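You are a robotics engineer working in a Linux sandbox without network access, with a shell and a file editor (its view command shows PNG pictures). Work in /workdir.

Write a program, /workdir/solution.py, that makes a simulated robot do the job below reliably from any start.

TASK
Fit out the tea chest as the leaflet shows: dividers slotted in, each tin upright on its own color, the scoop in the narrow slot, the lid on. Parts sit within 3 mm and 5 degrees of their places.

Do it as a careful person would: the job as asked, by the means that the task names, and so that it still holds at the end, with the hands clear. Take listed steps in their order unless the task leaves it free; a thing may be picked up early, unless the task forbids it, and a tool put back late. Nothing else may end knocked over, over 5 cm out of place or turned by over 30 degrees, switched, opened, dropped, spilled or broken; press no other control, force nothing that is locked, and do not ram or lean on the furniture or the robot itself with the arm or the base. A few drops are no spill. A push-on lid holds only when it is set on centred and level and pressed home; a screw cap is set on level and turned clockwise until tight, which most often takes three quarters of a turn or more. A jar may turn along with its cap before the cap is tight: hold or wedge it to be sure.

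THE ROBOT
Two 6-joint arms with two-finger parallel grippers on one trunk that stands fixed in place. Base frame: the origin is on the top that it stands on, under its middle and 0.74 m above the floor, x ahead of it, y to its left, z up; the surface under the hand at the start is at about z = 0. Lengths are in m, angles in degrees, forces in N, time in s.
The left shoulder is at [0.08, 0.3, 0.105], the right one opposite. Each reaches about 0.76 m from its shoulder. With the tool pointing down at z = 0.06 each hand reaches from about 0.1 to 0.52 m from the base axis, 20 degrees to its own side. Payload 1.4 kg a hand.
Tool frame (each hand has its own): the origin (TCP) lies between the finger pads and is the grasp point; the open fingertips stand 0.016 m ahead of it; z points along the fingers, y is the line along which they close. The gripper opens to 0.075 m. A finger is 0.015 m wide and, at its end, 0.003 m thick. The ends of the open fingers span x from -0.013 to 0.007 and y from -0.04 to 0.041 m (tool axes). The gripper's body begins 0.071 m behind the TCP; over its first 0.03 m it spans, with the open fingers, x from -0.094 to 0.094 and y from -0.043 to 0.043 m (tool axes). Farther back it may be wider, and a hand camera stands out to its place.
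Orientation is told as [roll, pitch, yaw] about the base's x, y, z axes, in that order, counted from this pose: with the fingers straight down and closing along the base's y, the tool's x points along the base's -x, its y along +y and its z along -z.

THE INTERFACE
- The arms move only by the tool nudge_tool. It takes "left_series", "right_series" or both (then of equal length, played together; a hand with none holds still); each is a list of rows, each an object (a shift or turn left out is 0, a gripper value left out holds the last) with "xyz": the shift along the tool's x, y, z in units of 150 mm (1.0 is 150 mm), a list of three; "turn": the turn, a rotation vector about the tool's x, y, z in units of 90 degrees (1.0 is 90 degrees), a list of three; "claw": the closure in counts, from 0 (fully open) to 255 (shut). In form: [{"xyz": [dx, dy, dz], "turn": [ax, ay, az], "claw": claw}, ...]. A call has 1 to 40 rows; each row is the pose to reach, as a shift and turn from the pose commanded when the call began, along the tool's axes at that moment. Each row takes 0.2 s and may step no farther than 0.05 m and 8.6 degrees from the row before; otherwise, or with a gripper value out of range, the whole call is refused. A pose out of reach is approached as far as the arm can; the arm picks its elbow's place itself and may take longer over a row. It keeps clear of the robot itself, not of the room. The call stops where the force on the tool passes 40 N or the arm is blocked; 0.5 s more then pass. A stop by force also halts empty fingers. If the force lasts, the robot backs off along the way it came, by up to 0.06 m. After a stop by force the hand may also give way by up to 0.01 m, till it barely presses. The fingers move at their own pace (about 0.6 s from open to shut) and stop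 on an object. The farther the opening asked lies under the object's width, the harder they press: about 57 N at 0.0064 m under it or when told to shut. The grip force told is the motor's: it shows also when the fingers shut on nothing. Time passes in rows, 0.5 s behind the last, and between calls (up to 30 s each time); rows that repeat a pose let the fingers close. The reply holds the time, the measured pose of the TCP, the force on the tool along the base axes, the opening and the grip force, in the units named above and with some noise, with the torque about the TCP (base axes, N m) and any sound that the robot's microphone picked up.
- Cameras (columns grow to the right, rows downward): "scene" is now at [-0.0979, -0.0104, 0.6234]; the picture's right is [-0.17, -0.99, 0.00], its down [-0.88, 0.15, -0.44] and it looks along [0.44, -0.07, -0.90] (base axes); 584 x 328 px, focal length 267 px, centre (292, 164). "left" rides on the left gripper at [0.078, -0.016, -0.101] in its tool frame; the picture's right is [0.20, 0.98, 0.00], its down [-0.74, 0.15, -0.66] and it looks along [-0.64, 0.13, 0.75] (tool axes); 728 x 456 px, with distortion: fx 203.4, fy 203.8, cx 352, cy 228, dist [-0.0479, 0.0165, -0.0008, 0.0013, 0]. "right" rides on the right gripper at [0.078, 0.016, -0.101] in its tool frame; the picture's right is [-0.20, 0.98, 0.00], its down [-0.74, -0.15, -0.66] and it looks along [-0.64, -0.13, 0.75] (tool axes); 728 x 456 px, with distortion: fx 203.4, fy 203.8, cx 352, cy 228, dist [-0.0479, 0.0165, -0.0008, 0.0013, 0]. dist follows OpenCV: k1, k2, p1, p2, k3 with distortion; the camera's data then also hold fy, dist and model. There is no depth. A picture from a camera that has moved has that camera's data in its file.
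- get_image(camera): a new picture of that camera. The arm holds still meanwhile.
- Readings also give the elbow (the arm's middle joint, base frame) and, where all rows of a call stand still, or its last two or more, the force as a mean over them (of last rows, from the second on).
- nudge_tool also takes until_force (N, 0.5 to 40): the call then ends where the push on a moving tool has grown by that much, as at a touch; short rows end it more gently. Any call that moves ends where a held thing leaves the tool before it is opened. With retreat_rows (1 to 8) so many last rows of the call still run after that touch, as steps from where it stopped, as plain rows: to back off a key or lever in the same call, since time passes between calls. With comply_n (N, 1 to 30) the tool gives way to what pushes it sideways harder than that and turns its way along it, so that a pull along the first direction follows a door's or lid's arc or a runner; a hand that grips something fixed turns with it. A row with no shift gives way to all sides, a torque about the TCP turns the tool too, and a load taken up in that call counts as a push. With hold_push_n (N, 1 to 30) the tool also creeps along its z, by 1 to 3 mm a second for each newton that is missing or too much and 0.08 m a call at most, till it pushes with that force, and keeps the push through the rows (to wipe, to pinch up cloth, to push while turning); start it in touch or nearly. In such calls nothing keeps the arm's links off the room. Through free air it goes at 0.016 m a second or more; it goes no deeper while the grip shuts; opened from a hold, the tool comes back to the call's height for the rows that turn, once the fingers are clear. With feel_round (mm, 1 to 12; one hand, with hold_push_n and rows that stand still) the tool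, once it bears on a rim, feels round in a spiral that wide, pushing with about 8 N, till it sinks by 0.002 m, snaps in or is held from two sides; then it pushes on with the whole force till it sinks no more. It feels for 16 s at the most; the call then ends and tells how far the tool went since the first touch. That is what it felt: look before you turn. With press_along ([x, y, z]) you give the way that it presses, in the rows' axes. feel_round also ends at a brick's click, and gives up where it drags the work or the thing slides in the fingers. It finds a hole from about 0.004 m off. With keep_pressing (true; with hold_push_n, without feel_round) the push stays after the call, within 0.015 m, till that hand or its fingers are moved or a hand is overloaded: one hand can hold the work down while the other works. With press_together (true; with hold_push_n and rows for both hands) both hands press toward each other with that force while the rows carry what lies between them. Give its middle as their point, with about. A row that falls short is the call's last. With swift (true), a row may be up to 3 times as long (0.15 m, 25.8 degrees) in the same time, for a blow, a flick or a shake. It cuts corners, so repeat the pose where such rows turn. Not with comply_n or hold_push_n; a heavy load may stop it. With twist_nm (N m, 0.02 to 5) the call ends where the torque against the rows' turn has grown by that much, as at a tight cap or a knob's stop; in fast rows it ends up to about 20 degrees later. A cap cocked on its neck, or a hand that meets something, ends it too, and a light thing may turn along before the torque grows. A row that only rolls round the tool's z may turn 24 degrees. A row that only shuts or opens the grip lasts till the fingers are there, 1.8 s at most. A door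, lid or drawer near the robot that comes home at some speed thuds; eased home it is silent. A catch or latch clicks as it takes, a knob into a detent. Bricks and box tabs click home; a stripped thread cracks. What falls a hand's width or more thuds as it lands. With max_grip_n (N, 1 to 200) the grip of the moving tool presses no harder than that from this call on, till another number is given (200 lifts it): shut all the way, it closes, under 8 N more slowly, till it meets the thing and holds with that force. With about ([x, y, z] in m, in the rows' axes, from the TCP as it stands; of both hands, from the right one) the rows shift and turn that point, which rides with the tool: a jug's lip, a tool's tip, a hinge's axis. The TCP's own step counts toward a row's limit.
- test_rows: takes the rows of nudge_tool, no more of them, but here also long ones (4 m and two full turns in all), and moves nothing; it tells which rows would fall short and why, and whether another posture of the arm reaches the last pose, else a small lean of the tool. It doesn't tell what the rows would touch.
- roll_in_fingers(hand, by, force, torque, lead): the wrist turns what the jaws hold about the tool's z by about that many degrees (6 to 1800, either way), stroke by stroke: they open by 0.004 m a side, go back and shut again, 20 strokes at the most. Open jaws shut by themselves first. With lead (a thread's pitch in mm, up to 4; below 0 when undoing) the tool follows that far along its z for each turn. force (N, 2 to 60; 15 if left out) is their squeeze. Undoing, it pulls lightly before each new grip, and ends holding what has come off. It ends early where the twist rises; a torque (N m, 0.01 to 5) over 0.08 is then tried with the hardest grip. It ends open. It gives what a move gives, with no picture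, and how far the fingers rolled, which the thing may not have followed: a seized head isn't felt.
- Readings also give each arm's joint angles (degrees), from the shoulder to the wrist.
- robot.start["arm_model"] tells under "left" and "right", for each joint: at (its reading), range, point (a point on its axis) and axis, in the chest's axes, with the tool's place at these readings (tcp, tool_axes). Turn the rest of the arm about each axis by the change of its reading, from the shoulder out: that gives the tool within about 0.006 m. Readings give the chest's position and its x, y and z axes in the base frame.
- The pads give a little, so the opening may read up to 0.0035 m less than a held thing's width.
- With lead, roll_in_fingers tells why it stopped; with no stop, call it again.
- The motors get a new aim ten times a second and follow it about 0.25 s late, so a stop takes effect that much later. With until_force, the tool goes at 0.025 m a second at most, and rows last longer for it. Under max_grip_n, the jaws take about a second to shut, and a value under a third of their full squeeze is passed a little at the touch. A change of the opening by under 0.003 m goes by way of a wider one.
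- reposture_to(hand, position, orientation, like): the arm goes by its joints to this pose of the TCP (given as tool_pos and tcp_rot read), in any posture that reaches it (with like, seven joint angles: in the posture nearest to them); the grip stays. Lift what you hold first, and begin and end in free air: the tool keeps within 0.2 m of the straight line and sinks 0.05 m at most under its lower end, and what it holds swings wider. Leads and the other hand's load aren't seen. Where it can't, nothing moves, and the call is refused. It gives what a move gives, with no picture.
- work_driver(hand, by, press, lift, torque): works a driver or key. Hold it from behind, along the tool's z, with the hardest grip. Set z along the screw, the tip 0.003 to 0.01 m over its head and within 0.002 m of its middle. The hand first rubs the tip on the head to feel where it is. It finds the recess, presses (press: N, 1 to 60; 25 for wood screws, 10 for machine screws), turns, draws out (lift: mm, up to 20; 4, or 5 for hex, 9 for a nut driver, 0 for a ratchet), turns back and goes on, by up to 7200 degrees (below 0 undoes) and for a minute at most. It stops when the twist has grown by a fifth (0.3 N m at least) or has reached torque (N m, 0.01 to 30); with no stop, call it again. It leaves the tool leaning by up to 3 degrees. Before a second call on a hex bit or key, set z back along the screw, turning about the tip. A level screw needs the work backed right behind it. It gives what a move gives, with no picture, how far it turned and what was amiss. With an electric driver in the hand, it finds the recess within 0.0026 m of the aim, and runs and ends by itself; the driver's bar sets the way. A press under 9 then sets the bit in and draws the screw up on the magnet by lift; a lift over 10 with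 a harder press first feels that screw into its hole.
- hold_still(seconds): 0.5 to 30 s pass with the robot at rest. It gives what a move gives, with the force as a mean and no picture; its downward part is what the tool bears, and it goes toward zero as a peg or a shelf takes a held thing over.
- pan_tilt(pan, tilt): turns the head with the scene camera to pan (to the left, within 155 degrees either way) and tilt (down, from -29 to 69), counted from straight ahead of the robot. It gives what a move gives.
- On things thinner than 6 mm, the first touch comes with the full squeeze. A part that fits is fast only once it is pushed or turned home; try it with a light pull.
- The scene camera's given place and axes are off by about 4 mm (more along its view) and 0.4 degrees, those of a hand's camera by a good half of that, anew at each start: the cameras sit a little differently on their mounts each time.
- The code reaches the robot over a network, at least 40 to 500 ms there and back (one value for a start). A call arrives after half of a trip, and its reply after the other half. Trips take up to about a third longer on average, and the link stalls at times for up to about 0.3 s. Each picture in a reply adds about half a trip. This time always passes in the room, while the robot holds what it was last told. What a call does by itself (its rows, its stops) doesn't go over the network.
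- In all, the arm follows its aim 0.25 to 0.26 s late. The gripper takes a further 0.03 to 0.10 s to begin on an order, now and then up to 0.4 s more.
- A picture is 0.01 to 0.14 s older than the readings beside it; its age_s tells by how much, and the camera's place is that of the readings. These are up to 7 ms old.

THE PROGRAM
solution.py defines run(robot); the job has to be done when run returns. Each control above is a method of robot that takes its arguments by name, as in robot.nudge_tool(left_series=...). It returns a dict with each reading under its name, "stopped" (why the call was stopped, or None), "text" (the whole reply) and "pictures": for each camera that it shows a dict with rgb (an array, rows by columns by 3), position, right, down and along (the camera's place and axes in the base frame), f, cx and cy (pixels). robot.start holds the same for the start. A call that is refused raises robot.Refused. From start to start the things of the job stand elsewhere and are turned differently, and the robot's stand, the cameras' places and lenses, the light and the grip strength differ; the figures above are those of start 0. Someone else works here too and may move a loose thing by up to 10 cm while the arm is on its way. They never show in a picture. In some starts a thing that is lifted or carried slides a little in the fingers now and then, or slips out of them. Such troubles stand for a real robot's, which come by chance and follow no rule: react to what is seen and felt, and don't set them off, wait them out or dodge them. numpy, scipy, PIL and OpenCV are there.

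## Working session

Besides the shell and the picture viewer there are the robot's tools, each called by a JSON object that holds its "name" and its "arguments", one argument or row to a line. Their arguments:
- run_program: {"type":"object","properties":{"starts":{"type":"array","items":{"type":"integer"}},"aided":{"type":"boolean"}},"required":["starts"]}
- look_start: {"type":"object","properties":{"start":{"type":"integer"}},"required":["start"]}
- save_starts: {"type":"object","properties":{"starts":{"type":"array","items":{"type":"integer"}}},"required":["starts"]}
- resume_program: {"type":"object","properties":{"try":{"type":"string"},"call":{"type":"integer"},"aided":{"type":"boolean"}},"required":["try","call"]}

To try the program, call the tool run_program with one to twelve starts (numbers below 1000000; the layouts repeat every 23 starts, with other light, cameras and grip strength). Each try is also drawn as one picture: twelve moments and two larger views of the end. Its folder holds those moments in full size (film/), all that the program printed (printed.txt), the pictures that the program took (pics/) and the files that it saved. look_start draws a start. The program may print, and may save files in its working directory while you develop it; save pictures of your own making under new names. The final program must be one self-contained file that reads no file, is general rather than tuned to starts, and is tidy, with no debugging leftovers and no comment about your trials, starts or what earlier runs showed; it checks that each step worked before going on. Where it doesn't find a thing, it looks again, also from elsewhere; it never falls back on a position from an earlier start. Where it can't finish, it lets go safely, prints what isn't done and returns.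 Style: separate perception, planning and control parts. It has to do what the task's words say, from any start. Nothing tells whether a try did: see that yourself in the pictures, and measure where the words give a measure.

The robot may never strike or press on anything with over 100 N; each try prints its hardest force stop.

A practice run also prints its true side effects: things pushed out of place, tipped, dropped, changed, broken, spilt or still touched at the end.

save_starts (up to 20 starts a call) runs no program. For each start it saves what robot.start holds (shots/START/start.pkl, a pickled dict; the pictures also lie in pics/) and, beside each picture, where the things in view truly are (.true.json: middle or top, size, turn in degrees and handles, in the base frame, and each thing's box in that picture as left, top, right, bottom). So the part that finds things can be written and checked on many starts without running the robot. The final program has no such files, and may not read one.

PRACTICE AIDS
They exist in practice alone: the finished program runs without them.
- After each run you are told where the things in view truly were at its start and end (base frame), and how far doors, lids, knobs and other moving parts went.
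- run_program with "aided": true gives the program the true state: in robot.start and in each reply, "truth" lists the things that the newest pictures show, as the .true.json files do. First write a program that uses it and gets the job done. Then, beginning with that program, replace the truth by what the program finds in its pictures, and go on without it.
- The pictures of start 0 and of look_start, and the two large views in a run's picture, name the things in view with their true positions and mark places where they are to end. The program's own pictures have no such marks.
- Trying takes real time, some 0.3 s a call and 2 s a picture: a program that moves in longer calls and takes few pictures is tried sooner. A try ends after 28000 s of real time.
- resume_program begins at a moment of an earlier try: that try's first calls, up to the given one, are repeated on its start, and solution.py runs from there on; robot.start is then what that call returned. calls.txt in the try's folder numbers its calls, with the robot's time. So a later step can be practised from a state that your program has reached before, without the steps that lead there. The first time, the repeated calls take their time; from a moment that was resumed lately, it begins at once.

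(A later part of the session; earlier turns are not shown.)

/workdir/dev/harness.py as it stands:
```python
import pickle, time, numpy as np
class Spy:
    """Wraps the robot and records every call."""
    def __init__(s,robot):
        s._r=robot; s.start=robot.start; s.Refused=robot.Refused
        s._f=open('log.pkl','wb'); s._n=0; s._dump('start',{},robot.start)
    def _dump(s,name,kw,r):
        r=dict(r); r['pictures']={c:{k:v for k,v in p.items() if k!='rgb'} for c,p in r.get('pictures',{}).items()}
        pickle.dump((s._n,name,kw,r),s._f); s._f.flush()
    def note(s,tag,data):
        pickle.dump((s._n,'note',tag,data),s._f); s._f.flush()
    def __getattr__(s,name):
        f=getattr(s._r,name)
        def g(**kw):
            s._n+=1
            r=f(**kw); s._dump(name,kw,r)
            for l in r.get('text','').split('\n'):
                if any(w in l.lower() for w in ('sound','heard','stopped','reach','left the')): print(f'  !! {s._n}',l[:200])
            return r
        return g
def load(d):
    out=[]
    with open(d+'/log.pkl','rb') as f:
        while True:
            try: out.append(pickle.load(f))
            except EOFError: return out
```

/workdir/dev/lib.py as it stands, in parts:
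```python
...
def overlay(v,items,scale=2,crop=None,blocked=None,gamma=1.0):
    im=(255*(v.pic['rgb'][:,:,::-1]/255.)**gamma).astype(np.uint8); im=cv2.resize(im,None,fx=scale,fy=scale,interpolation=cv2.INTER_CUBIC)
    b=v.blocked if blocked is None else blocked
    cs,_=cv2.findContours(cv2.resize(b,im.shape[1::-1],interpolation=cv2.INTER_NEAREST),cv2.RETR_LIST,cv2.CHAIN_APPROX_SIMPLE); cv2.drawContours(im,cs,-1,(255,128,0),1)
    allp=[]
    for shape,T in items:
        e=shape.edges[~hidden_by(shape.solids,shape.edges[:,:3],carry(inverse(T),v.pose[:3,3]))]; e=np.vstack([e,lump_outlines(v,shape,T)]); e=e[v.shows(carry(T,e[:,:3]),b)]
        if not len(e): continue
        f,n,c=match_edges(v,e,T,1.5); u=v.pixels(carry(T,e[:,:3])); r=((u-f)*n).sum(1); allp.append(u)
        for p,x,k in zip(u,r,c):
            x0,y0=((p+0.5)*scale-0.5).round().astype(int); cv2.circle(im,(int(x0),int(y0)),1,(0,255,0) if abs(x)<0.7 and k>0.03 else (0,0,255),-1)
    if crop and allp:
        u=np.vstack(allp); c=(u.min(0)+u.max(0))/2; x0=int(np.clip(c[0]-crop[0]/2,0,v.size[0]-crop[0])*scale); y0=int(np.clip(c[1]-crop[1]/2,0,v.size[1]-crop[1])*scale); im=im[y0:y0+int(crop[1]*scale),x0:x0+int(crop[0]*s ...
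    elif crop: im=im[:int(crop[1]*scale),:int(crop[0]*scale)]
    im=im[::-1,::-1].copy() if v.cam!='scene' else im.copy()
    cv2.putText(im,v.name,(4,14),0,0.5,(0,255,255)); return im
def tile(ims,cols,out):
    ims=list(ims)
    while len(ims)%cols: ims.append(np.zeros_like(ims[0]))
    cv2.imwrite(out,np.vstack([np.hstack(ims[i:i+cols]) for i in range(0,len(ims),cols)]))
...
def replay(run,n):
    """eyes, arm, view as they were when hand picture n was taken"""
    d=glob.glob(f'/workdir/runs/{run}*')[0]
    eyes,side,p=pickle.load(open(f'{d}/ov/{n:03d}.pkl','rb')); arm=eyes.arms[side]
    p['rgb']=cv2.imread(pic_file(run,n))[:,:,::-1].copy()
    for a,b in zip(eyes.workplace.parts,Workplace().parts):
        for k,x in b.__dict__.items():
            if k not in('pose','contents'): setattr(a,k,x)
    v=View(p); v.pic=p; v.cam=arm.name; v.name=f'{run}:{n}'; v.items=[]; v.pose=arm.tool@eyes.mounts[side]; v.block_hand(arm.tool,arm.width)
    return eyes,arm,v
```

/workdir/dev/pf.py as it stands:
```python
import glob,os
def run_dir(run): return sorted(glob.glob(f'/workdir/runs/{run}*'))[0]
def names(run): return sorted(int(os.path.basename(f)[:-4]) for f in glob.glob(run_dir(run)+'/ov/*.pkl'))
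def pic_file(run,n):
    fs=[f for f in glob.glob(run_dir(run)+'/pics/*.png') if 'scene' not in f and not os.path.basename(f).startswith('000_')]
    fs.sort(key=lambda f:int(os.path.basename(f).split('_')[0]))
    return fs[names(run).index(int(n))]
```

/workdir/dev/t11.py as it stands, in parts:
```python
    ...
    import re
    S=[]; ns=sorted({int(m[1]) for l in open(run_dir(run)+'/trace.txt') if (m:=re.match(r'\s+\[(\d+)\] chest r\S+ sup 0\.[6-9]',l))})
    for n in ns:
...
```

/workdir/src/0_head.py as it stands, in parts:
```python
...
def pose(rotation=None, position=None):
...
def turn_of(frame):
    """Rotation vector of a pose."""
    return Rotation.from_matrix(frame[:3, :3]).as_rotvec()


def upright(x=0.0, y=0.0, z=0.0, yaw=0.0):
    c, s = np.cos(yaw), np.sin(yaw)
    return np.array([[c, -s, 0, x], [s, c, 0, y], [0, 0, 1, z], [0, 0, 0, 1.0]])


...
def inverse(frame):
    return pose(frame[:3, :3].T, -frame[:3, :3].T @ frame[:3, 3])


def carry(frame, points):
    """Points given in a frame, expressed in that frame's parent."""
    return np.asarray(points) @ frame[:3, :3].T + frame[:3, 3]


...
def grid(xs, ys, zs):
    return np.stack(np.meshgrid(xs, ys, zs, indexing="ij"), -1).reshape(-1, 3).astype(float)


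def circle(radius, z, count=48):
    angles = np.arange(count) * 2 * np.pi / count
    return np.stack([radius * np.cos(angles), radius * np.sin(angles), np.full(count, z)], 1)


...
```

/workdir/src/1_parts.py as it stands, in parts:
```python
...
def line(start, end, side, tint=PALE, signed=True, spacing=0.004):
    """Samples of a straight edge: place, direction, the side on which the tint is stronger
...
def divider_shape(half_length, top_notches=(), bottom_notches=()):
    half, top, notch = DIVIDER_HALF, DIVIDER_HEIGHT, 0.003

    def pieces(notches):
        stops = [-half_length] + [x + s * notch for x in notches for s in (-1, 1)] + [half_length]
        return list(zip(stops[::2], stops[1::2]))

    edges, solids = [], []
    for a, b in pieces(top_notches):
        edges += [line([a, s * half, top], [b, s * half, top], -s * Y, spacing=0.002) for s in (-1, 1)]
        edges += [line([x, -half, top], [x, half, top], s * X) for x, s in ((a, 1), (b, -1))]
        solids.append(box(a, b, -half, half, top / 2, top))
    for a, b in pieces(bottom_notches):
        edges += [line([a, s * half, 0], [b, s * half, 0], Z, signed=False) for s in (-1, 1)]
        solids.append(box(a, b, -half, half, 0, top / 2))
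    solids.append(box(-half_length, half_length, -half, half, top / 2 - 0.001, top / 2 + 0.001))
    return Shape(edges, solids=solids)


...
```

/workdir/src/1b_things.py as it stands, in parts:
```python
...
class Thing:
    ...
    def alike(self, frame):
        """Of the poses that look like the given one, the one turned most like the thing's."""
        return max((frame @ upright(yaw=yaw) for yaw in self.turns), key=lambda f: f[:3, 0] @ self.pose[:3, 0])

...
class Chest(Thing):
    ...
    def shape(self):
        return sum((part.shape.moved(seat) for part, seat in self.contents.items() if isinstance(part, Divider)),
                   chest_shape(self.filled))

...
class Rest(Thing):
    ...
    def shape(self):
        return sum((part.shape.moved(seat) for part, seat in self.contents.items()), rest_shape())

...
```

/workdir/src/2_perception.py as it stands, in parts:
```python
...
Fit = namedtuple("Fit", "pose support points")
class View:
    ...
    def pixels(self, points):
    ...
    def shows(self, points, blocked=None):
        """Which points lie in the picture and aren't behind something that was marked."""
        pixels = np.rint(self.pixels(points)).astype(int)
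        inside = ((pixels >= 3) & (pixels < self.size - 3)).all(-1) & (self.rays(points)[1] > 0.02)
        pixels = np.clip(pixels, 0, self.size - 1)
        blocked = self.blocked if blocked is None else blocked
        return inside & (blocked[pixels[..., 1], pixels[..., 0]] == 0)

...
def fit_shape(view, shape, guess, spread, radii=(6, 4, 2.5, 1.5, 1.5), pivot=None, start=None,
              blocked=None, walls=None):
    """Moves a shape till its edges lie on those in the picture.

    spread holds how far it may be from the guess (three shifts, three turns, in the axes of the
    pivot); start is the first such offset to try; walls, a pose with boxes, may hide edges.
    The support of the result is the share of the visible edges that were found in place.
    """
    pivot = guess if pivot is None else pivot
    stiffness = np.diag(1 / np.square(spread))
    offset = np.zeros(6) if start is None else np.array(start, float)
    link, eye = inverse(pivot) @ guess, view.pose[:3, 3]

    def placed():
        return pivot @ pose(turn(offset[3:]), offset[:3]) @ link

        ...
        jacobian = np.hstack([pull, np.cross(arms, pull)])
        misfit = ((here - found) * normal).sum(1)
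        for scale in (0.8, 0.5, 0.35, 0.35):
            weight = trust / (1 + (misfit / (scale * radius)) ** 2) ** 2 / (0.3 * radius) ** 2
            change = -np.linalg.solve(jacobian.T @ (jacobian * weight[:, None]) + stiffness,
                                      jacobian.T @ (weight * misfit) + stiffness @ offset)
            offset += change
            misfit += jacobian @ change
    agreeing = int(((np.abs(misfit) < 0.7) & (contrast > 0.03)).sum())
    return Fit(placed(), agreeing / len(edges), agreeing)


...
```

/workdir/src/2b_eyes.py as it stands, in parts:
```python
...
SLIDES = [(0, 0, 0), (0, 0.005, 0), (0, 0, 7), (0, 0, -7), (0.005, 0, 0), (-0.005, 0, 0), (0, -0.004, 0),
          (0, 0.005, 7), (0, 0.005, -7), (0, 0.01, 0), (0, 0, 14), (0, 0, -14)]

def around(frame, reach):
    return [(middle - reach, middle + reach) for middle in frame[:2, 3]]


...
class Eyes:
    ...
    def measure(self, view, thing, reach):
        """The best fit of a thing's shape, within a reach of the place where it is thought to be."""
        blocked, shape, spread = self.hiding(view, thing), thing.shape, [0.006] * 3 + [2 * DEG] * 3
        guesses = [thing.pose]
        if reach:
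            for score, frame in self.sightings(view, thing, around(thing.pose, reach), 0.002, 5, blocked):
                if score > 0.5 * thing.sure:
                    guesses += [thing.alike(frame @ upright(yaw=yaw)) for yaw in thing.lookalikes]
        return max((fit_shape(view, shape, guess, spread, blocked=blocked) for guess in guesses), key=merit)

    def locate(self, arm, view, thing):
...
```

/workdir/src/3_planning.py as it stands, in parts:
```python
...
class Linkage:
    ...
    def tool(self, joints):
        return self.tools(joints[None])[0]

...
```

View /workdir/view/a.png

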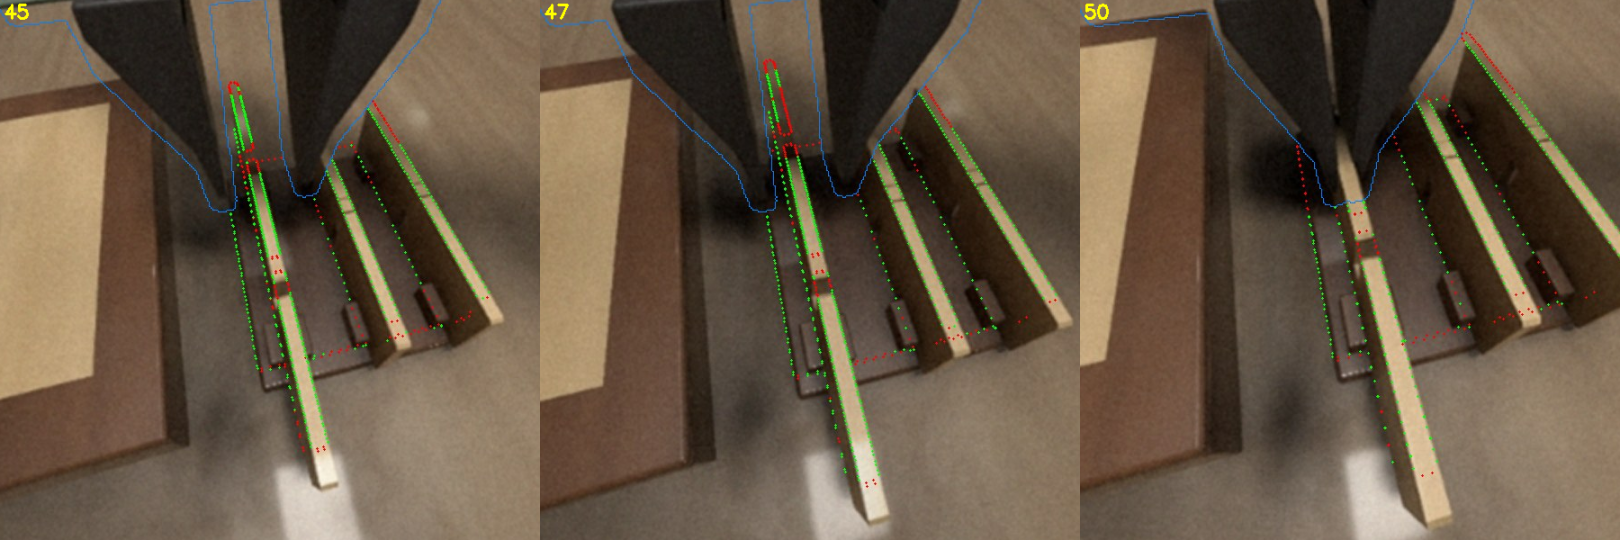

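```bash
cd /workdir; cp -r src /tmp/src_bak2; python - <<'E'
import re
def sub(f,a,b,n=1):
    s=open(f).read(); assert s.count(a)>=1,(f,a); open(f,'w').write(s.replace(a,b) if n==0 else s.replace(a,b,n))
sub('src/2_perception.py','''    agreeing = int(((np.abs(misfit) < 0.7) & (contrast > 0.03)).sum())
    return Fit(placed(), agreeing / len(edges), agreeing)
''','''    agreeing = (np.abs(misfit) < 0.7) & (contrast > 0.03)
    runs = np.abs(edges[:, 3:6]).argmax(1)
    return Fit(placed(), np.average(agreeing, weights=np.minimum(1, 30 / np.bincount(runs)[runs])), agreeing.sum())
''')
sub('src/2_perception.py','''    The support of the result is the share of the visible edges that were found in place.
''','''    The support of the result is the share of the visible edges that were found in place, with
    those that run along each of the shape's axes counting alike.
''')
sub('src/1_parts.py','''        edges += [line([x, -half, top], [x, half, top], s * X) for x, s in ((a, 1), (b, -1))]
''','''        edges += [line([x, -half, top], [x, half, top], s * X, spacing=0.0012) for x, s in ((a, 1), (b, -1))]
''')
sub('src/1_parts.py','''    solids.append(box(-half_length, half_length, -half, half, top / 2 - 0.001, top / 2 + 0.001))
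''','''    edges += [line([x, y, 0], [x, y, top], X, signed=False) for x in (-half_length, half_length) for y in (-half, half)]
    solids.append(box(-half_length, half_length, -half, half, top / 2 - 0.001, top / 2 + 0.001))
''')
sub('src/2b_eyes.py','''        return max((fit_shape(view, shape, guess, spread, blocked=blocked) for guess in guesses), key=merit)
''','''        fit = max((fit_shape(view, shape, guess, spread, blocked=blocked) for guess in guesses), key=merit)
        for step in STEPS if reach else ():
            fit = max(fit, fit_shape(view, shape, fit.pose @ upright(*step), spread, blocked=blocked), key=merit)
        return fit
''')
sub('src/2b_eyes.py','''

def around(frame''','''# Shifts that help a fit off edges which only look like the right ones.
STEPS = [(0.007, 0), (-0.007, 0), (0.014, 0), (-0.014, 0), (0, 0.007), (0, -0.007)]


def around(frame''')
E
cat > dev/t14.py <<'E'
from lib import *
import re,time
run=sys.argv[1]; lo,hi=int(sys.argv[2]),int(sys.argv[3])
tr=open(run_dir(run)+'/trace.txt').read()
for n in names(run):
    if not lo<=n<=hi: continue
    ls=re.findall(r'\[%03d\] (.*)'%n,tr)
    if not ls: continue
    eyes,arm,v=replay(run,n); w=eyes.workplace; out=[]
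    for l in ls:
        m=re.match(r'(.*) r([\d.]+) sup ([\d.]+)',l)
        if m:
            th=next(t for t in (w.chest,w.rest,*w.parts) if t.name==m[1]); t0=time.time()
            f=eyes.measure(v,th,float(m[2])); s=f'{th.name[:6]} r{m[2]} {m[3]}->{f.support:.2f}'
            if f.support<.72 and m[2]=='0':
                g=eyes.measure(v,th,.04); s+=f' => {g.support:.2f} {((inverse(f.pose)@g.pose)[:3,3]*1000).round(1)}'
            out.append(s)
        m=re.match(r'held \w+ ([\d.]+)',l)
        if m:
            part,chest=arm.part,w.chest; before,walls=arm.tool@arm.held,(chest.pose,chest.shape.solids)
            fit=fit_shape(v,part.shape,before,0.05*part.give,(1.5,),arm.tool,walls=walls)
            slid=max((fit_shape(v,part.shape,before,part.give,(4,2.5,1.5,1.5),arm.tool,np.array([x,0,z,0,p*DEG,0]),walls=walls) for x,z,p in SLIDES),key=merit)
            d=inverse(before)@slid.pose
            out.append(f'held {m[1]}->{fit.support:.2f}/{slid.support:.2f} {(d[:3,3]*1000).round(1)} {np.degrees(turn_of(d)).round(1)}')
    print(n,' | '.join(out))
E
cd dev; python t14.py 020_start13 40 66; python t14.py 020_start1_ 0 0 2>/dev/null; sed -i "s#def run_dir(run): .*#def run_dir(run): return sorted(glob.glob(f'/workdir/runs/{run}*'))[0]#" pf.py; sed -i "s#d=glob.glob(f'/workdir/runs/{run}\*')\[0\]#d=run_dir(run)#" lib.py; python t14.py 020_start5 0 110
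```

```text
45 divide r0 0.77->0.42 => 0.74 [-5.5 -0.1 -0.1]
47 divide r0 0.77->0.39 => 0.74 [-7.9 -0.   0. ]
50 divide r0 0.73->0.35 => 0.70 [-8.6 -0.  -0. ]
53 held 0.79->0.50/0.57 [-6.1  0.   0. ] [ 0.  -0.6 -0. ] | chest r0 0.92->0.79
55 held 0.76->0.53/0.69 [5.2 0.  0.7] [ 0. -1. -0.] | chest r0 0.92->0.90
57 held 0.78->0.46/0.72 [4.5 0.1 0.3] [ 0.  -0.3 -0. ] | chest r0 0.88->0.85
59 held 0.78->0.48/0.63 [-6.8  0.1  0.1] [ 0.   0.5 -0. ] | chest r0 0.85->0.82
61 held 0.78->0.48/0.62 [-6.7  0.   0. ] [ 0.   0.7 -0. ] | chest r0 0.91->0.90
63 held 0.74->0.50/0.52 [-6.5  0.  -0. ] [ 0.   0.5 -0. ] | chest r0 0.88->0.84
65 held 0.78->0.51/0.61 [-7.   0.  -0.4] [ 0.  1. -0.] | chest r0 0.87->0.86
19 divide r0 0.12->0.15 => 0.77 [-2.7 -5.4 -3.5] | divide r0.04 0.89->0.77
21 divide r0 0.76->0.69 => 0.69 [0. 0. 0.]
24 divide r0 0.81->0.72 => 0.72 [-0. -0.  0.]
27 held 0.91->0.84/0.94 [-0.2 -0.  -0.9] [-0.  -0.5  0. ] | chest r0 0.54->0.29 => 0.79 [15.3  0.   0. ] | chest r0.04 0.91->0.79
29 held 0.91->0.82/0.92 [-0.3 -0.  -0.8] [-0.  -0.6 -0. ] | chest r0 0.91->0.78
31 held 0.94->0.79/0.91 [ 2.9 -0.1 -3.5] [ 0.  -5.2 -0.1] | chest r0 0.87->0.82
33 held 0.93->0.82/0.95 [ 0.  -0.  -1.3] [-0.  -1.1 -0. ] | chest r0 0.87->0.83
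35 held 0.98->0.84/0.90 [ 1.2 -0.  -2. ] [-0.  -2.8 -0. ] | chest r0 0.86->0.86
37 held 0.81->0.73/0.87 [ 0.9  0.  -1.9] [ 0.  -2.4  0. ] | chest r0 0.84->0.85
41 chest r0 0.84->0.77
43 divide r0 0.78->0.75
45 divide r0 0.85->0.73
48 divide r0 0.78->0.70 => 0.70 [0. 0. 0.]
51 held 0.77->0.80/0.84 [ 5.1 -0.1  0.7] [-0.   0.6 -0. ] | chest r0 0.87->0.74
53 held 0.78->0.63/0.85 [ 4.7 -0.1  0.8] [-0.   0.8 -0. ] | chest r0 0.87->0.79
55 held 0.82->0.74/0.85 [ 3.2 -0.1  0.9] [-0.   1.2 -0. ] | chest r0 0.84->0.75
57 held 0.82->0.74/0.89 [ 4.2 -0.1  1.5] [-0.   0.9 -0. ] | chest r0 0.82->0.72
59 held 0.92->0.89/0.90 [ 3.7 -0.   1.5] [-0.  1.  0.] | chest r0 0.83->0.79
63 chest r0 0.84->0.73
65 lid r0 0.67->0.65 => 1.00 [-22.1   0.    0.1] | lid r0.04 1.00->1.00
67 lid r0 0.99->0.99
70 lid r0 0.99->0.99
73 held 0.97->0.97/0.97 [ 0. -0.  0.] [-0.1  0.  -0. ] | chest r0 0.79->0.18 => 0.18 [0. 0. 0.]
76 held 0.93->0.92/0.92 [ 0. -0.  0.] [-0.  0. -0.]
78 held 0.97->0.97/0.97 [ 0. -0.  0.] [-0.  0. -0.]
80 held 0.35->0.36/0.97 [ 0.3 -2.7  0.2] [-2.9 -0.3 -0.1]
83 held 0.97->0.97/0.97 [0. 0. 0.] [ 0. -0.  0.]
85 held 0.96->0.96/0.96 [0. 0. 0.] [ 0. -0.  0.]
87 held 0.97->0.97/0.97 [-0.  -0.6  0. ] [-0.6  0.  -0. ]
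90 held 0.95->0.95/0.95 [-0.  -0.6  0. ] [-0.7  0.  -0. ]
92 held 0.96->0.96/0.96 [-0.  -0.6  0. ] [-0.7  0.  -0. ]
94 held 0.96->0.96/0.96 [-0.  -0.6  0. ] [-0.7  0.  -0. ]
96 held 0.96->0.96/0.96 [-0.  -0.7  0. ] [-0.8  0.1 -0. ]
99 held 0.94->0.94/0.95 [-0.  -0.7  0. ] [-0.8  0.1 -0.1]
101 held 0.96->0.96/0.97 [-0.  -0.7  0. ] [-0.8  0.1 -0.1]
103 held 0.95->0.95/0.97 [-0.  -0.7  0. ] [-0.8  0.1 -0.1]
105 held 0.96->0.96/0.96 [-0.  -0.7  0. ] [-0.8  0.  -0.1]
107 held 0.33->0.34/0.97 [ 0.3 -2.5  0.2] [-2.7 -0.4 -0. ]
110 held 0.97->0.97/0.97 [0. 0. 0.] [-0. -0. -0.]
```

```bash
cd /workdir/dev; cat > t12.py <<'E'
from lib import *
run=sys.argv[1]; ims=[]
for n in map(int,sys.argv[2].split(',')):
    eyes,arm,v=replay(run,n)
    part,chest=arm.part,eyes.workplace.chest; before,walls=arm.tool@arm.held,(chest.pose,chest.shape.solids)
    slid=max((fit_shape(v,part.shape,before,part.give,(4,2.5,1.5,1.5),arm.tool,np.array([x,0,z,0,p*DEG,0]),walls=walls) for x,z,p in SLIDES),key=merit)
    for T in (before,slid.pose):
        im=overlay(v,[(part.shape,T)],4,gamma=.7)
        ims.append(im[760:,1330:1800])
tile(ims,len(ims),'/workdir/view/a.png')
E
sed -i 's/(int(x0),int(y0)),1,/(int(x0),int(y0)),1+(scale>3),/' lib.py; python t12.py 020_start5 53,31
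```

```text
(no output)
```

View /workdir/view/a.png

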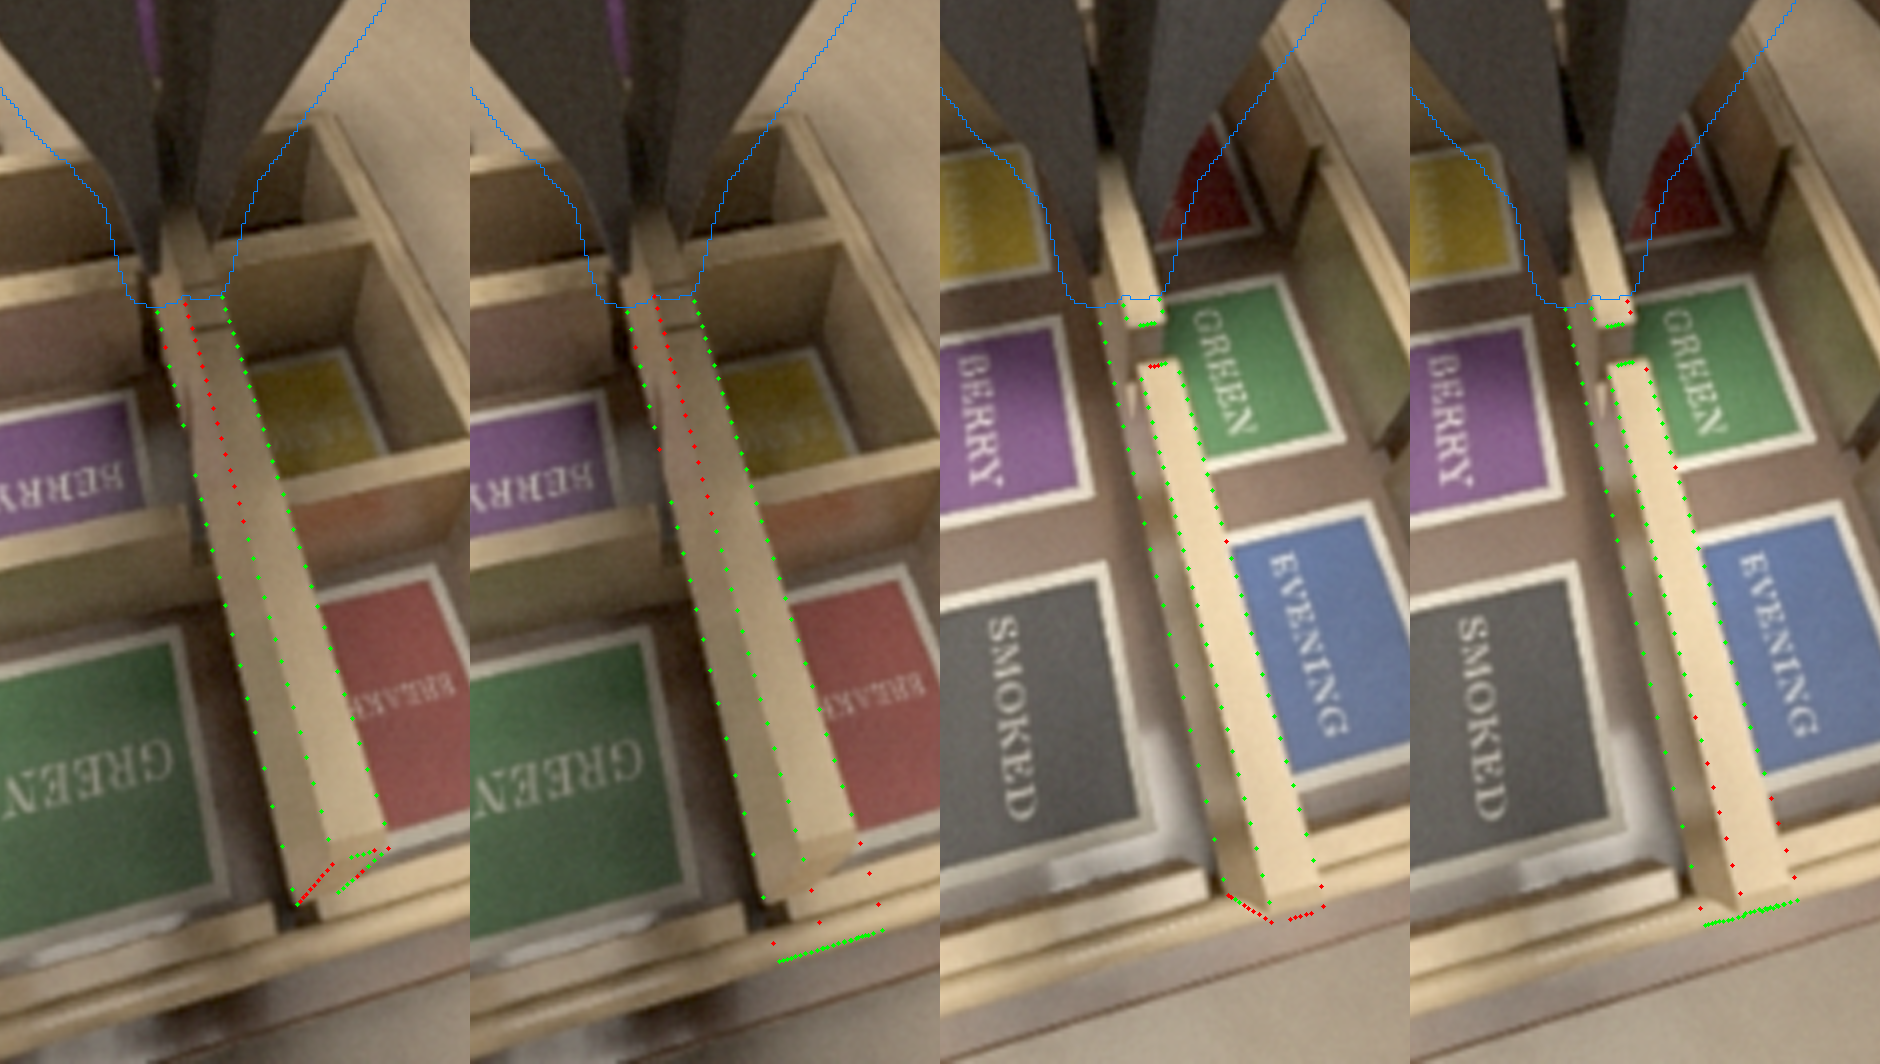

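```bash
cd /workdir/dev; cat > t15.py <<'E'
from lib import *
ims=[]
for run,n in (('020_start13',47),('020_start5',21),('020_start5',45),('020_start1',names('020_start1')[1])):
    eyes,arm,v=replay(run,n); w=eyes.workplace
    f=eyes.measure(v,w.rest,.04); print(run,n,f.support)
    raw=cv2.resize(v.pic['rgb'][:,:,::-1],None,fx=10,fy=10,interpolation=cv2.INTER_CUBIC)
    for part,seat in list(w.rest.contents.items())[:2]:
        T=f.pose@seat; s=1 if (inverse(T)@v.pose)[0,3]>0 else -1
        h=part.half_length*s; P=np.array([[h,-.0025,.038],[h,.0025,.038],[h,.0025,0],[h,-.0025,0],[h-s*.01,.0025,.038],[h-s*.01,-.0025,.038]])
        u=(v.pixels(carry(T,P))+.5)*10-.5; im=raw.copy()
        for p in u: cv2.circle(im,tuple(p.round().astype(int).tolist()),3,(0,0,255),-1)
        c=u[:2].mean(0).astype(int); im=np.pad(im,((300,300),(300,300),(0,0)))[c[1]+60:c[1]+540,c[0]+80:c[0]+520][::-1,::-1].copy(); ims.append(im)
        print((inverse(T)@v.pose)[:3,3])
tile(ims,4,'/workdir/view/a.png')
E
python t15.py
```

```text
020_start13 47 0.7445079268893842
[-0.068  0.015  0.161]
[-0.068  0.051  0.161]
020_start5 21 0.6863708692155259
[ 0.079 -0.016  0.161]
[0.079 0.02  0.161]
020_start5 45 0.7272958442313281
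[ 0.065 -0.015  0.151]
[0.065 0.021 0.151]Traceback (most recent call last):
  File "/workdir/dev/t15.py", line 5, in <module>
    f=eyes.measure(v,w.rest,.04); print(run,n,f.support)
  File "/workdir/src/2b_eyes.py", line 185, in measure
    blocked, shape, spread = self.hiding(view, thing), thing.shape, [0.006] * 3 + [2 * DEG] * 3
                             ~~~~~~~~~~~^^^^^^^^^^^^^
  File "/workdir/src/2b_eyes.py", line 165, in hiding
    nearer = np.linalg.norm(other.pose[:2, 3] - eye[:2]) < np.linalg.norm(thing.pose[:2, 3] - eye[:2])
                                                                          ~~~~~~~~~~^^^^^^^
TypeError: 'NoneType' object is not subscriptable
```

View /workdir/view/a.png

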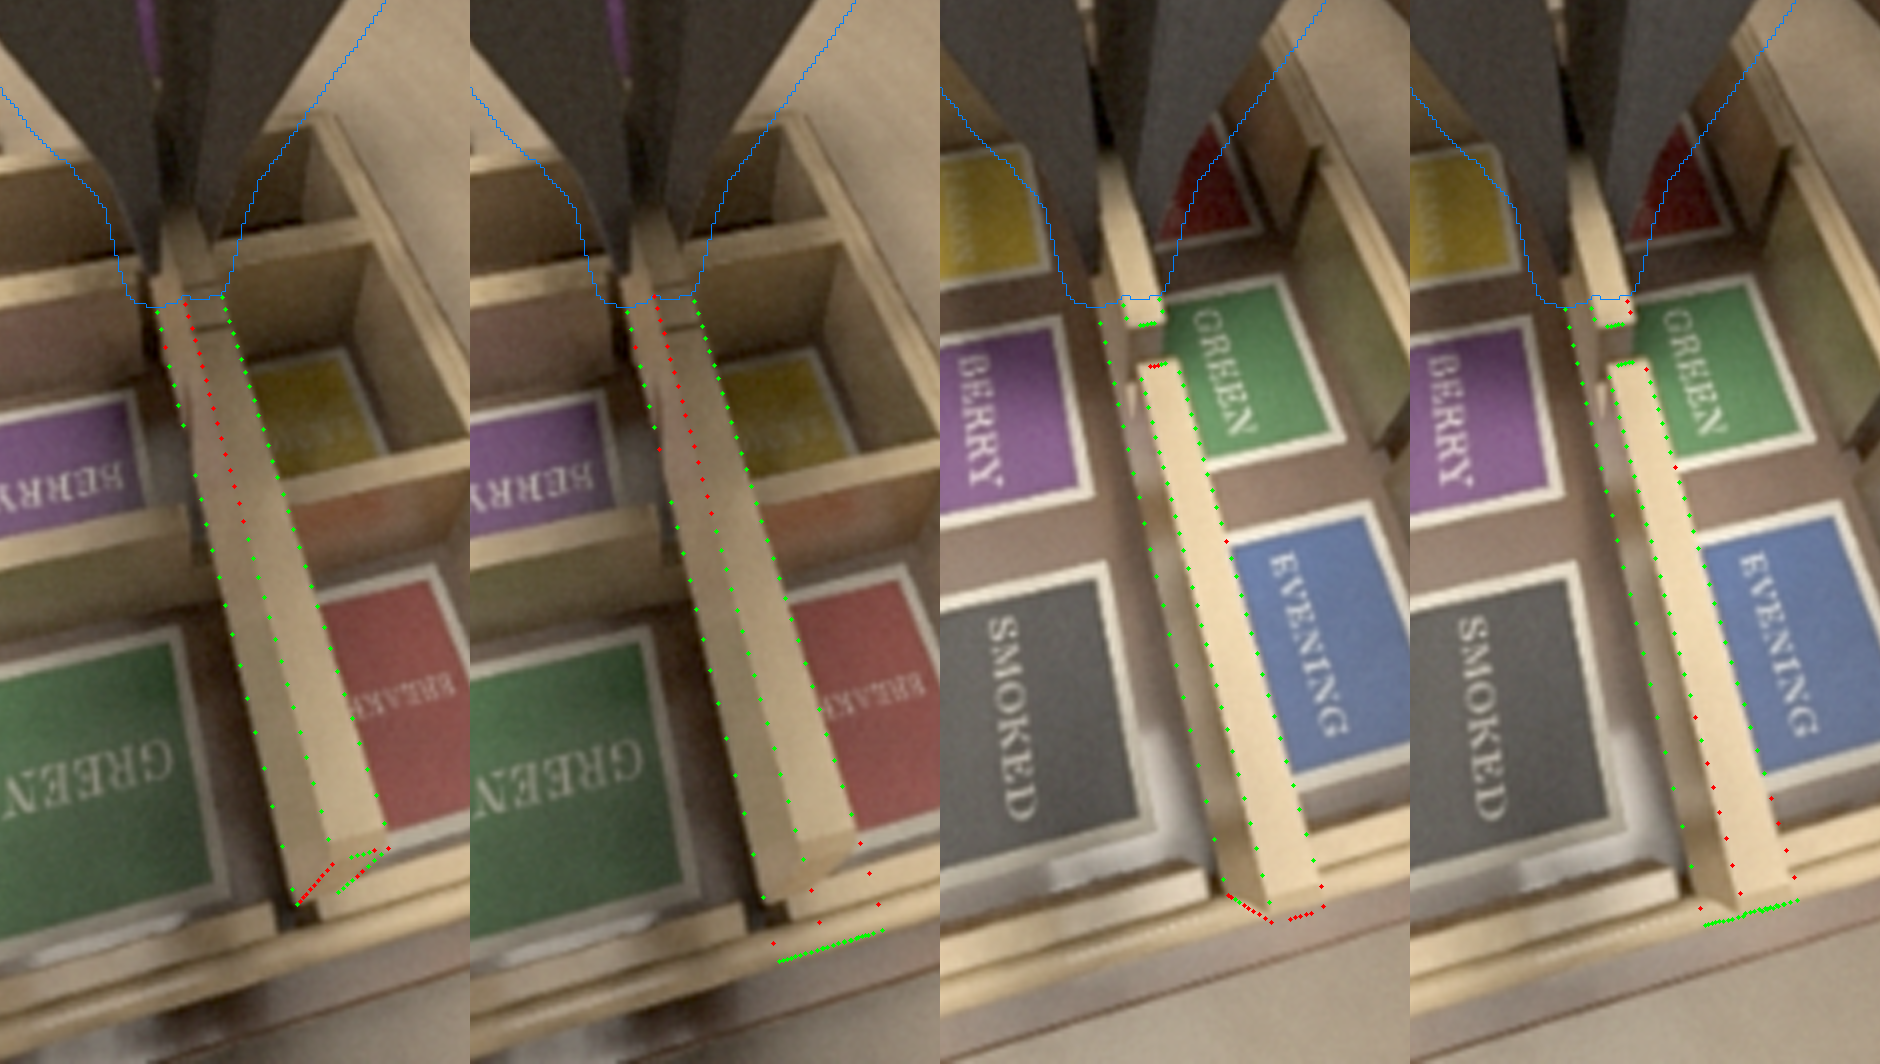

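```bash
cd /workdir/dev; sed -i "s/,('020_start1',names('020_start1')\[1\]))/)/; s/tile(ims,4/tile(ims,3/" t15.py; python t15.py
```

```text
020_start13 47 0.7445079268893842
[-0.068  0.015  0.161]
[-0.068  0.051  0.161]
020_start5 21 0.6863708692155259
[ 0.079 -0.016  0.161]
[0.079 0.02  0.161]
020_start5 45 0.7272958442313281
[ 0.065 -0.015  0.151]
[0.065 0.021 0.151]
```

View /workdir/view/a.png

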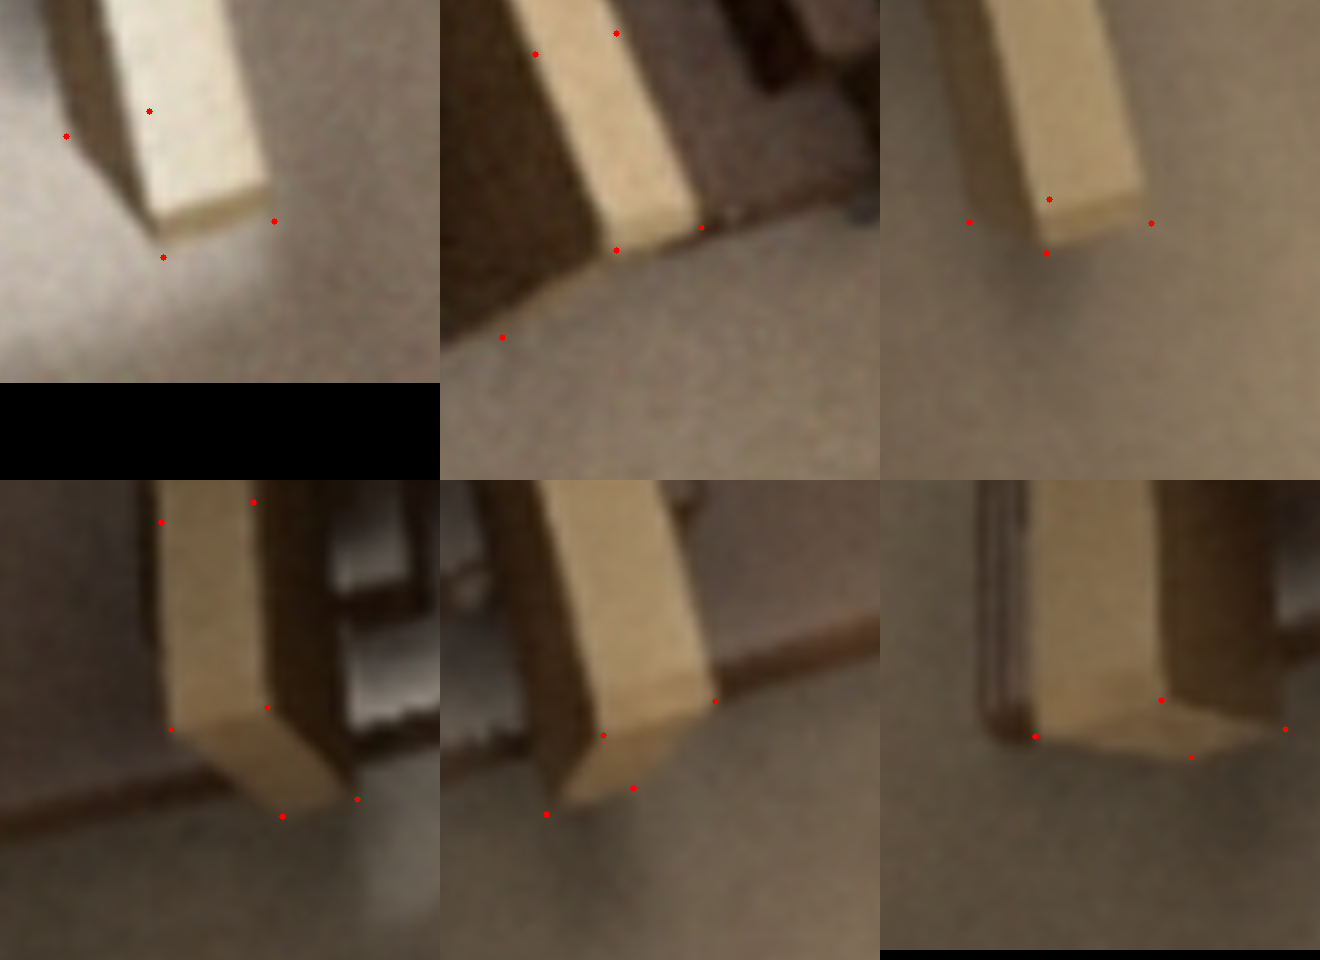

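```bash
cd /workdir/dev; cat > t16.py <<'E'
from lib import *
import re
import matplotlib; matplotlib.use('Agg')
E
python t16.py 2>&1 | tail -1; cat > t16.py <<'E'
from lib import *
import re
rows=[]
for run in ('020_start13','020_start5','020_start1/','020_start9'):
  run=run.rstrip('/')
  tr=open(run_dir(run)+'/trace.txt').read()
  for n in sorted(set(map(int,re.findall(r'\[(\d+)\] divider rest r0 sup 0.[6-9]',tr))))[:5]:
    eyes,arm,v=replay(run,n); w=eyes.workplace
    if w.rest.pose is None or not w.rest.contents: continue
    f=eyes.measure(v,w.rest,.04); g=v.pic['rgb'].astype(np.float32).mean(2)
    for part,seat in list(w.rest.contents.items())[:2]:
        T=f.pose@seat; s=1 if (inverse(T)@v.pose)[0,3]>0 else -1
        def prof(x0):
            xs=x0+np.arange(-.005,.00501,.0001); P=carry(T,grid(xs*s,[-.001,0,.001],[.038])); ok=v.shows(P).all()
            p=cv2.remap(g,v.pixels(P).astype(np.float32)[None],None,cv2.INTER_CUBIC).reshape(-1,3).mean(1); d=np.gradient(cv2.GaussianBlur(p[None],(0,0),1.5)[0])*10/p.mean()
            pk=[i for i in range(1,len(d)-1) if abs(d[i])>abs(d[i-1]) and abs(d[i])>=abs(d[i+1]) and abs(d[i])>.06]
            return ' '.join(f'{(xs[i]-x0)*1000:+.1f}({d[i]:+.2f})' for i in pk) if ok else '-'
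        print(run[4:],n,part.name[:5],'END',prof(part.half_length),'| MID',prof(.0285 if part.name[0]=='l' else 0), '| FAR',prof(-part.half_length))
E
python t16.py
```

```text
ModuleNotFoundError: No module named 'matplotlib'
start13 45 long  END -1.3(-0.63) -0.2(+0.52) | MID -4.1(-0.28) -2.5(-0.60) -1.1(+0.06) +3.1(+0.73) | FAR 
start13 45 first END -1.4(-0.18) +0.2(-0.59) +2.5(+0.44) | MID -4.4(-0.21) -3.0(+0.22) +2.6(-0.41) +4.0(+0.44) | FAR -
start13 47 long  END - | MID -4.1(-0.16) -2.4(-0.82) -1.0(+0.08) +3.0(+0.63) +4.0(+0.43) | FAR 
start13 47 first END -1.3(-0.25) +0.1(-0.63) +1.0(+0.23) +2.4(+0.06) +4.4(+0.07) | MID -4.2(-0.18) -2.8(+0.25) +2.8(-0.41) +4.0(+0.42) | FAR -
start13 50 long  END - | MID -3.9(-0.21) -2.0(-1.00) -0.9(+0.14) +3.8(+0.81) | FAR -
start13 50 first END -1.1(-0.24) +0.4(-0.86) +2.2(+0.45) +4.0(+0.13) | MID -4.2(-0.08) -2.7(+0.10) +2.9(-0.38) +4.2(+0.44) | FAR -
start5 21 long  END -1.3(-0.35) -0.2(-0.24) | MID -4.1(+0.13) -2.5(-0.67) +1.5(-0.16) +3.4(+0.66) | FAR -4.7(+0.12)
start5 21 first END -4.4(+0.08) -1.6(-0.07) +0.1(-0.34) +2.1(-0.37) +3.7(+0.27) | MID -4.4(-0.29) -3.1(+0.38) +2.7(-0.50) +4.1(+0.43) | FAR -
start5 24 long  END -1.4(-0.38) -0.3(-0.19) | MID -4.6(+0.27) -2.7(-0.59) +0.1(-0.11) +1.3(-0.13) +3.3(+0.95) +4.4(-0.08) | FAR -
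start5 24 first END -1.6(-0.07) +0.0(-0.46) +1.1(-0.12) +2.6(-0.49) +3.8(+0.31) | MID -4.6(-0.14) -3.1(+0.10) +2.5(-0.44) +3.5(+0.39) | FAR -
start5 43 first END -1.3(-0.08) +0.0(-0.59) +2.2(-0.14) +4.7(+0.06) | MID -4.1(-0.37) -2.9(+0.41) +2.8(-0.59) +3.9(+0.54) | FAR +1.3(-0.24)
start5 43 secon END -1.3(-0.14) +1.0(-0.32) +2.0(+0.07) +2.5(+0.09) | MID -4.2(-0.28) -2.8(+0.27) +2.8(-0.59) +4.1(+0.49) | FAR -
start5 45 first END -1.3(-0.18) +0.1(-0.47) +1.3(-0.06) +3.9(+0.06) | MID -4.1(+0.08) +2.7(-0.49) +3.9(+0.62) | FAR +1.3(-0.32)
start5 45 secon END -1.2(-0.13) +0.3(-0.34) +1.0(-0.27) +2.2(+0.09) | MID -4.2(-0.40) -3.0(+0.32) +2.8(-0.71) +3.9(+0.65) | FAR -
start5 48 first END -1.2(-0.27) +0.0(-0.55) +0.7(-0.11) +2.0(+0.10) | MID - | FAR -
start5 48 secon END - | MID -4.1(-0.24) -2.8(+0.23) +3.0(-0.60) +4.1(+0.54) | FAR 
start1 30 long  END -1.2(-0.48) +0.0(-0.12) | MID -4.3(-0.16) -2.5(-0.73) -1.2(+0.06) +3.2(+0.88) | FAR +0.8(+0.09)
start1 30 first END -1.2(-0.43) +0.2(-0.19) +1.6(-0.27) +2.3(-0.30) +3.2(+0.12) +4.6(+0.13) | MID -4.4(-0.35) -3.0(+0.36) +2.6(-0.44) +3.8(+0.49) | FAR -
start1 33 long  END -1.1(-0.49) +0.0(-0.24) | MID -4.0(-0.08) -3.1(+0.14) -1.8(-1.01) +4.0(+0.97) | FAR -
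start1 33 first END +0.4(-0.58) +1.7(-0.15) +3.1(-0.50) +4.2(+0.46) | MID -4.1(-0.25) -2.9(+0.26) +3.0(-0.70) +4.2(+0.67) | FAR -
start1 52 first END -1.2(-0.31) +0.1(-0.53) +0.8(+0.07) | MID -4.1(-0.19) -3.0(+0.21) +2.7(-0.65) +3.9(+0.68) | FAR +1.0(-0.14)
start1 52 secon END -3.1(-0.06) -1.2(-0.58) -0.1(+0.13) +0.6(-0.18) +1.5(+0.07) +2.5(+0.08) +3.5(+0.07) | MID -4.3(-0.63) -3.1(+0.61) +1.6(+0.07) +2.7(-0.76) +3.8(+0.85) | FAR 
start1 54 first END -1.2(-0.38) +0.0(-0.59) +0.7(+0.11) | MID -4.3(-0.28) -3.1(+0.37) +1.9(+0.08) +2.8(-0.71) +3.9(+0.65) | FAR +1.1(-0.26)
start1 54 secon END -1.3(-0.62) -0.6(+0.07) +0.6(-0.28) +1.9(+0.16) +2.6(+0.11) +3.4(+0.08) | MID -4.3(-0.64) -3.2(+0.64) +2.7(-0.47) +3.7(+0.49) | FAR -
start1 57 first END -0.9(-0.39) +0.4(-0.55) +1.4(+0.10) | MID - | FAR -
start1 57 secon END -1.0(-0.64) +0.2(+0.14) +0.8(-0.35) +2.5(+0.18) | MID -3.6(-0.21) -2.4(+0.22) +2.4(+0.07) +3.4(-0.99) +4.4(+0.89) | FAR +1.3(-0.21)
start9 13 long  END -4.2(-0.17) -3.2(-0.13) -1.9(-0.07) -1.3(+0.14) -0.1(+0.16) +0.5(-0.75) +1.5(+0.09) +3.2(+0.10) +4.7(+0.10) | MID -4.3(-0.39) -3.3(+0.08) -2.2(-0.98) -1.1(+0.10) +2.1(-0.09) +3.5(+1.23) | FAR +1.1(-0.08)
start9 13 first END -1.2(-0.40) -0.5(+0.09) +0.3(-0.78) +4.5(+0.59) +4.9(-0.06) | MID -4.3(-0.12) -3.0(+0.21) +2.6(-0.34) +4.1(+0.40) | FAR -
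start9 16 long  END -4.1(-0.09) -3.4(-0.09) -1.3(+0.07) +0.7(-0.72) +2.2(+0.08) +2.8(+0.08) +3.6(+0.07) +4.4(+0.09) | MID -4.2(+0.13) -3.1(-1.30) -1.6(+0.08) +1.5(-0.17) +2.6(+1.62) +3.9(-0.12) | FAR -
start9 16 first END -1.6(-0.36) -0.6(+0.08) +0.1(-0.83) +1.7(-0.10) | MID -4.7(-0.42) -3.6(+0.67) +0.9(+0.11) +2.3(-0.94) +3.4(+1.06) | FAR -
start9 33 first END -1.5(-0.34) +0.0(-0.67) +1.0(-0.20) +1.7(+0.59) | MID -4.6(-0.27) -3.1(+0.31) +1.4(+0.13) +2.6(-0.63) +3.9(+0.96) +4.7(-0.14) | FAR -
start9 33 secon END -1.2(-0.36) -0.6(+0.06) +0.1(-0.54) +1.8(-0.07) +3.3(+0.21) | MID -3.9(-0.14) -2.6(+0.15) +2.2(+0.09) +3.1(-0.73) +4.1(+0.71) | FAR +1.8(-0.12)
start9 35 first END -4.2(-0.11) -3.1(-0.13) -1.2(-0.37) +0.1(+0.26) +1.0(-0.48) +2.6(+0.07) +3.5(+0.09) +4.6(+0.08) | MID -4.3(-0.24) -3.1(+0.27) +1.7(+0.11) +2.9(-0.86) +4.0(+0.80) | FAR +1.1(-0.32) +2.7(+0.07)
start9 35 secon END -1.3(-0.44) +0.0(-0.57) +0.8(+0.23) | MID -4.1(-0.15) -3.0(+0.25) +1.7(+0.06) +2.9(-0.89) +4.0(+0.93) | FAR -
start9 38 first END -3.4(-0.09) -2.5(-0.09) -1.2(-0.24) +1.2(-0.30) +2.0(-0.27) +2.6(+0.07) | MID - | FAR -
start9 38 secon END -1.3(-0.58) +0.0(-0.74) +0.6(-0.27) +1.3(+0.55) | MID -4.2(-0.31) -3.1(+0.38) +1.7(+0.13) +2.8(-0.93) +3.8(+1.04) +4.8(-0.08) | FAR +1.1(-0.38)
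```

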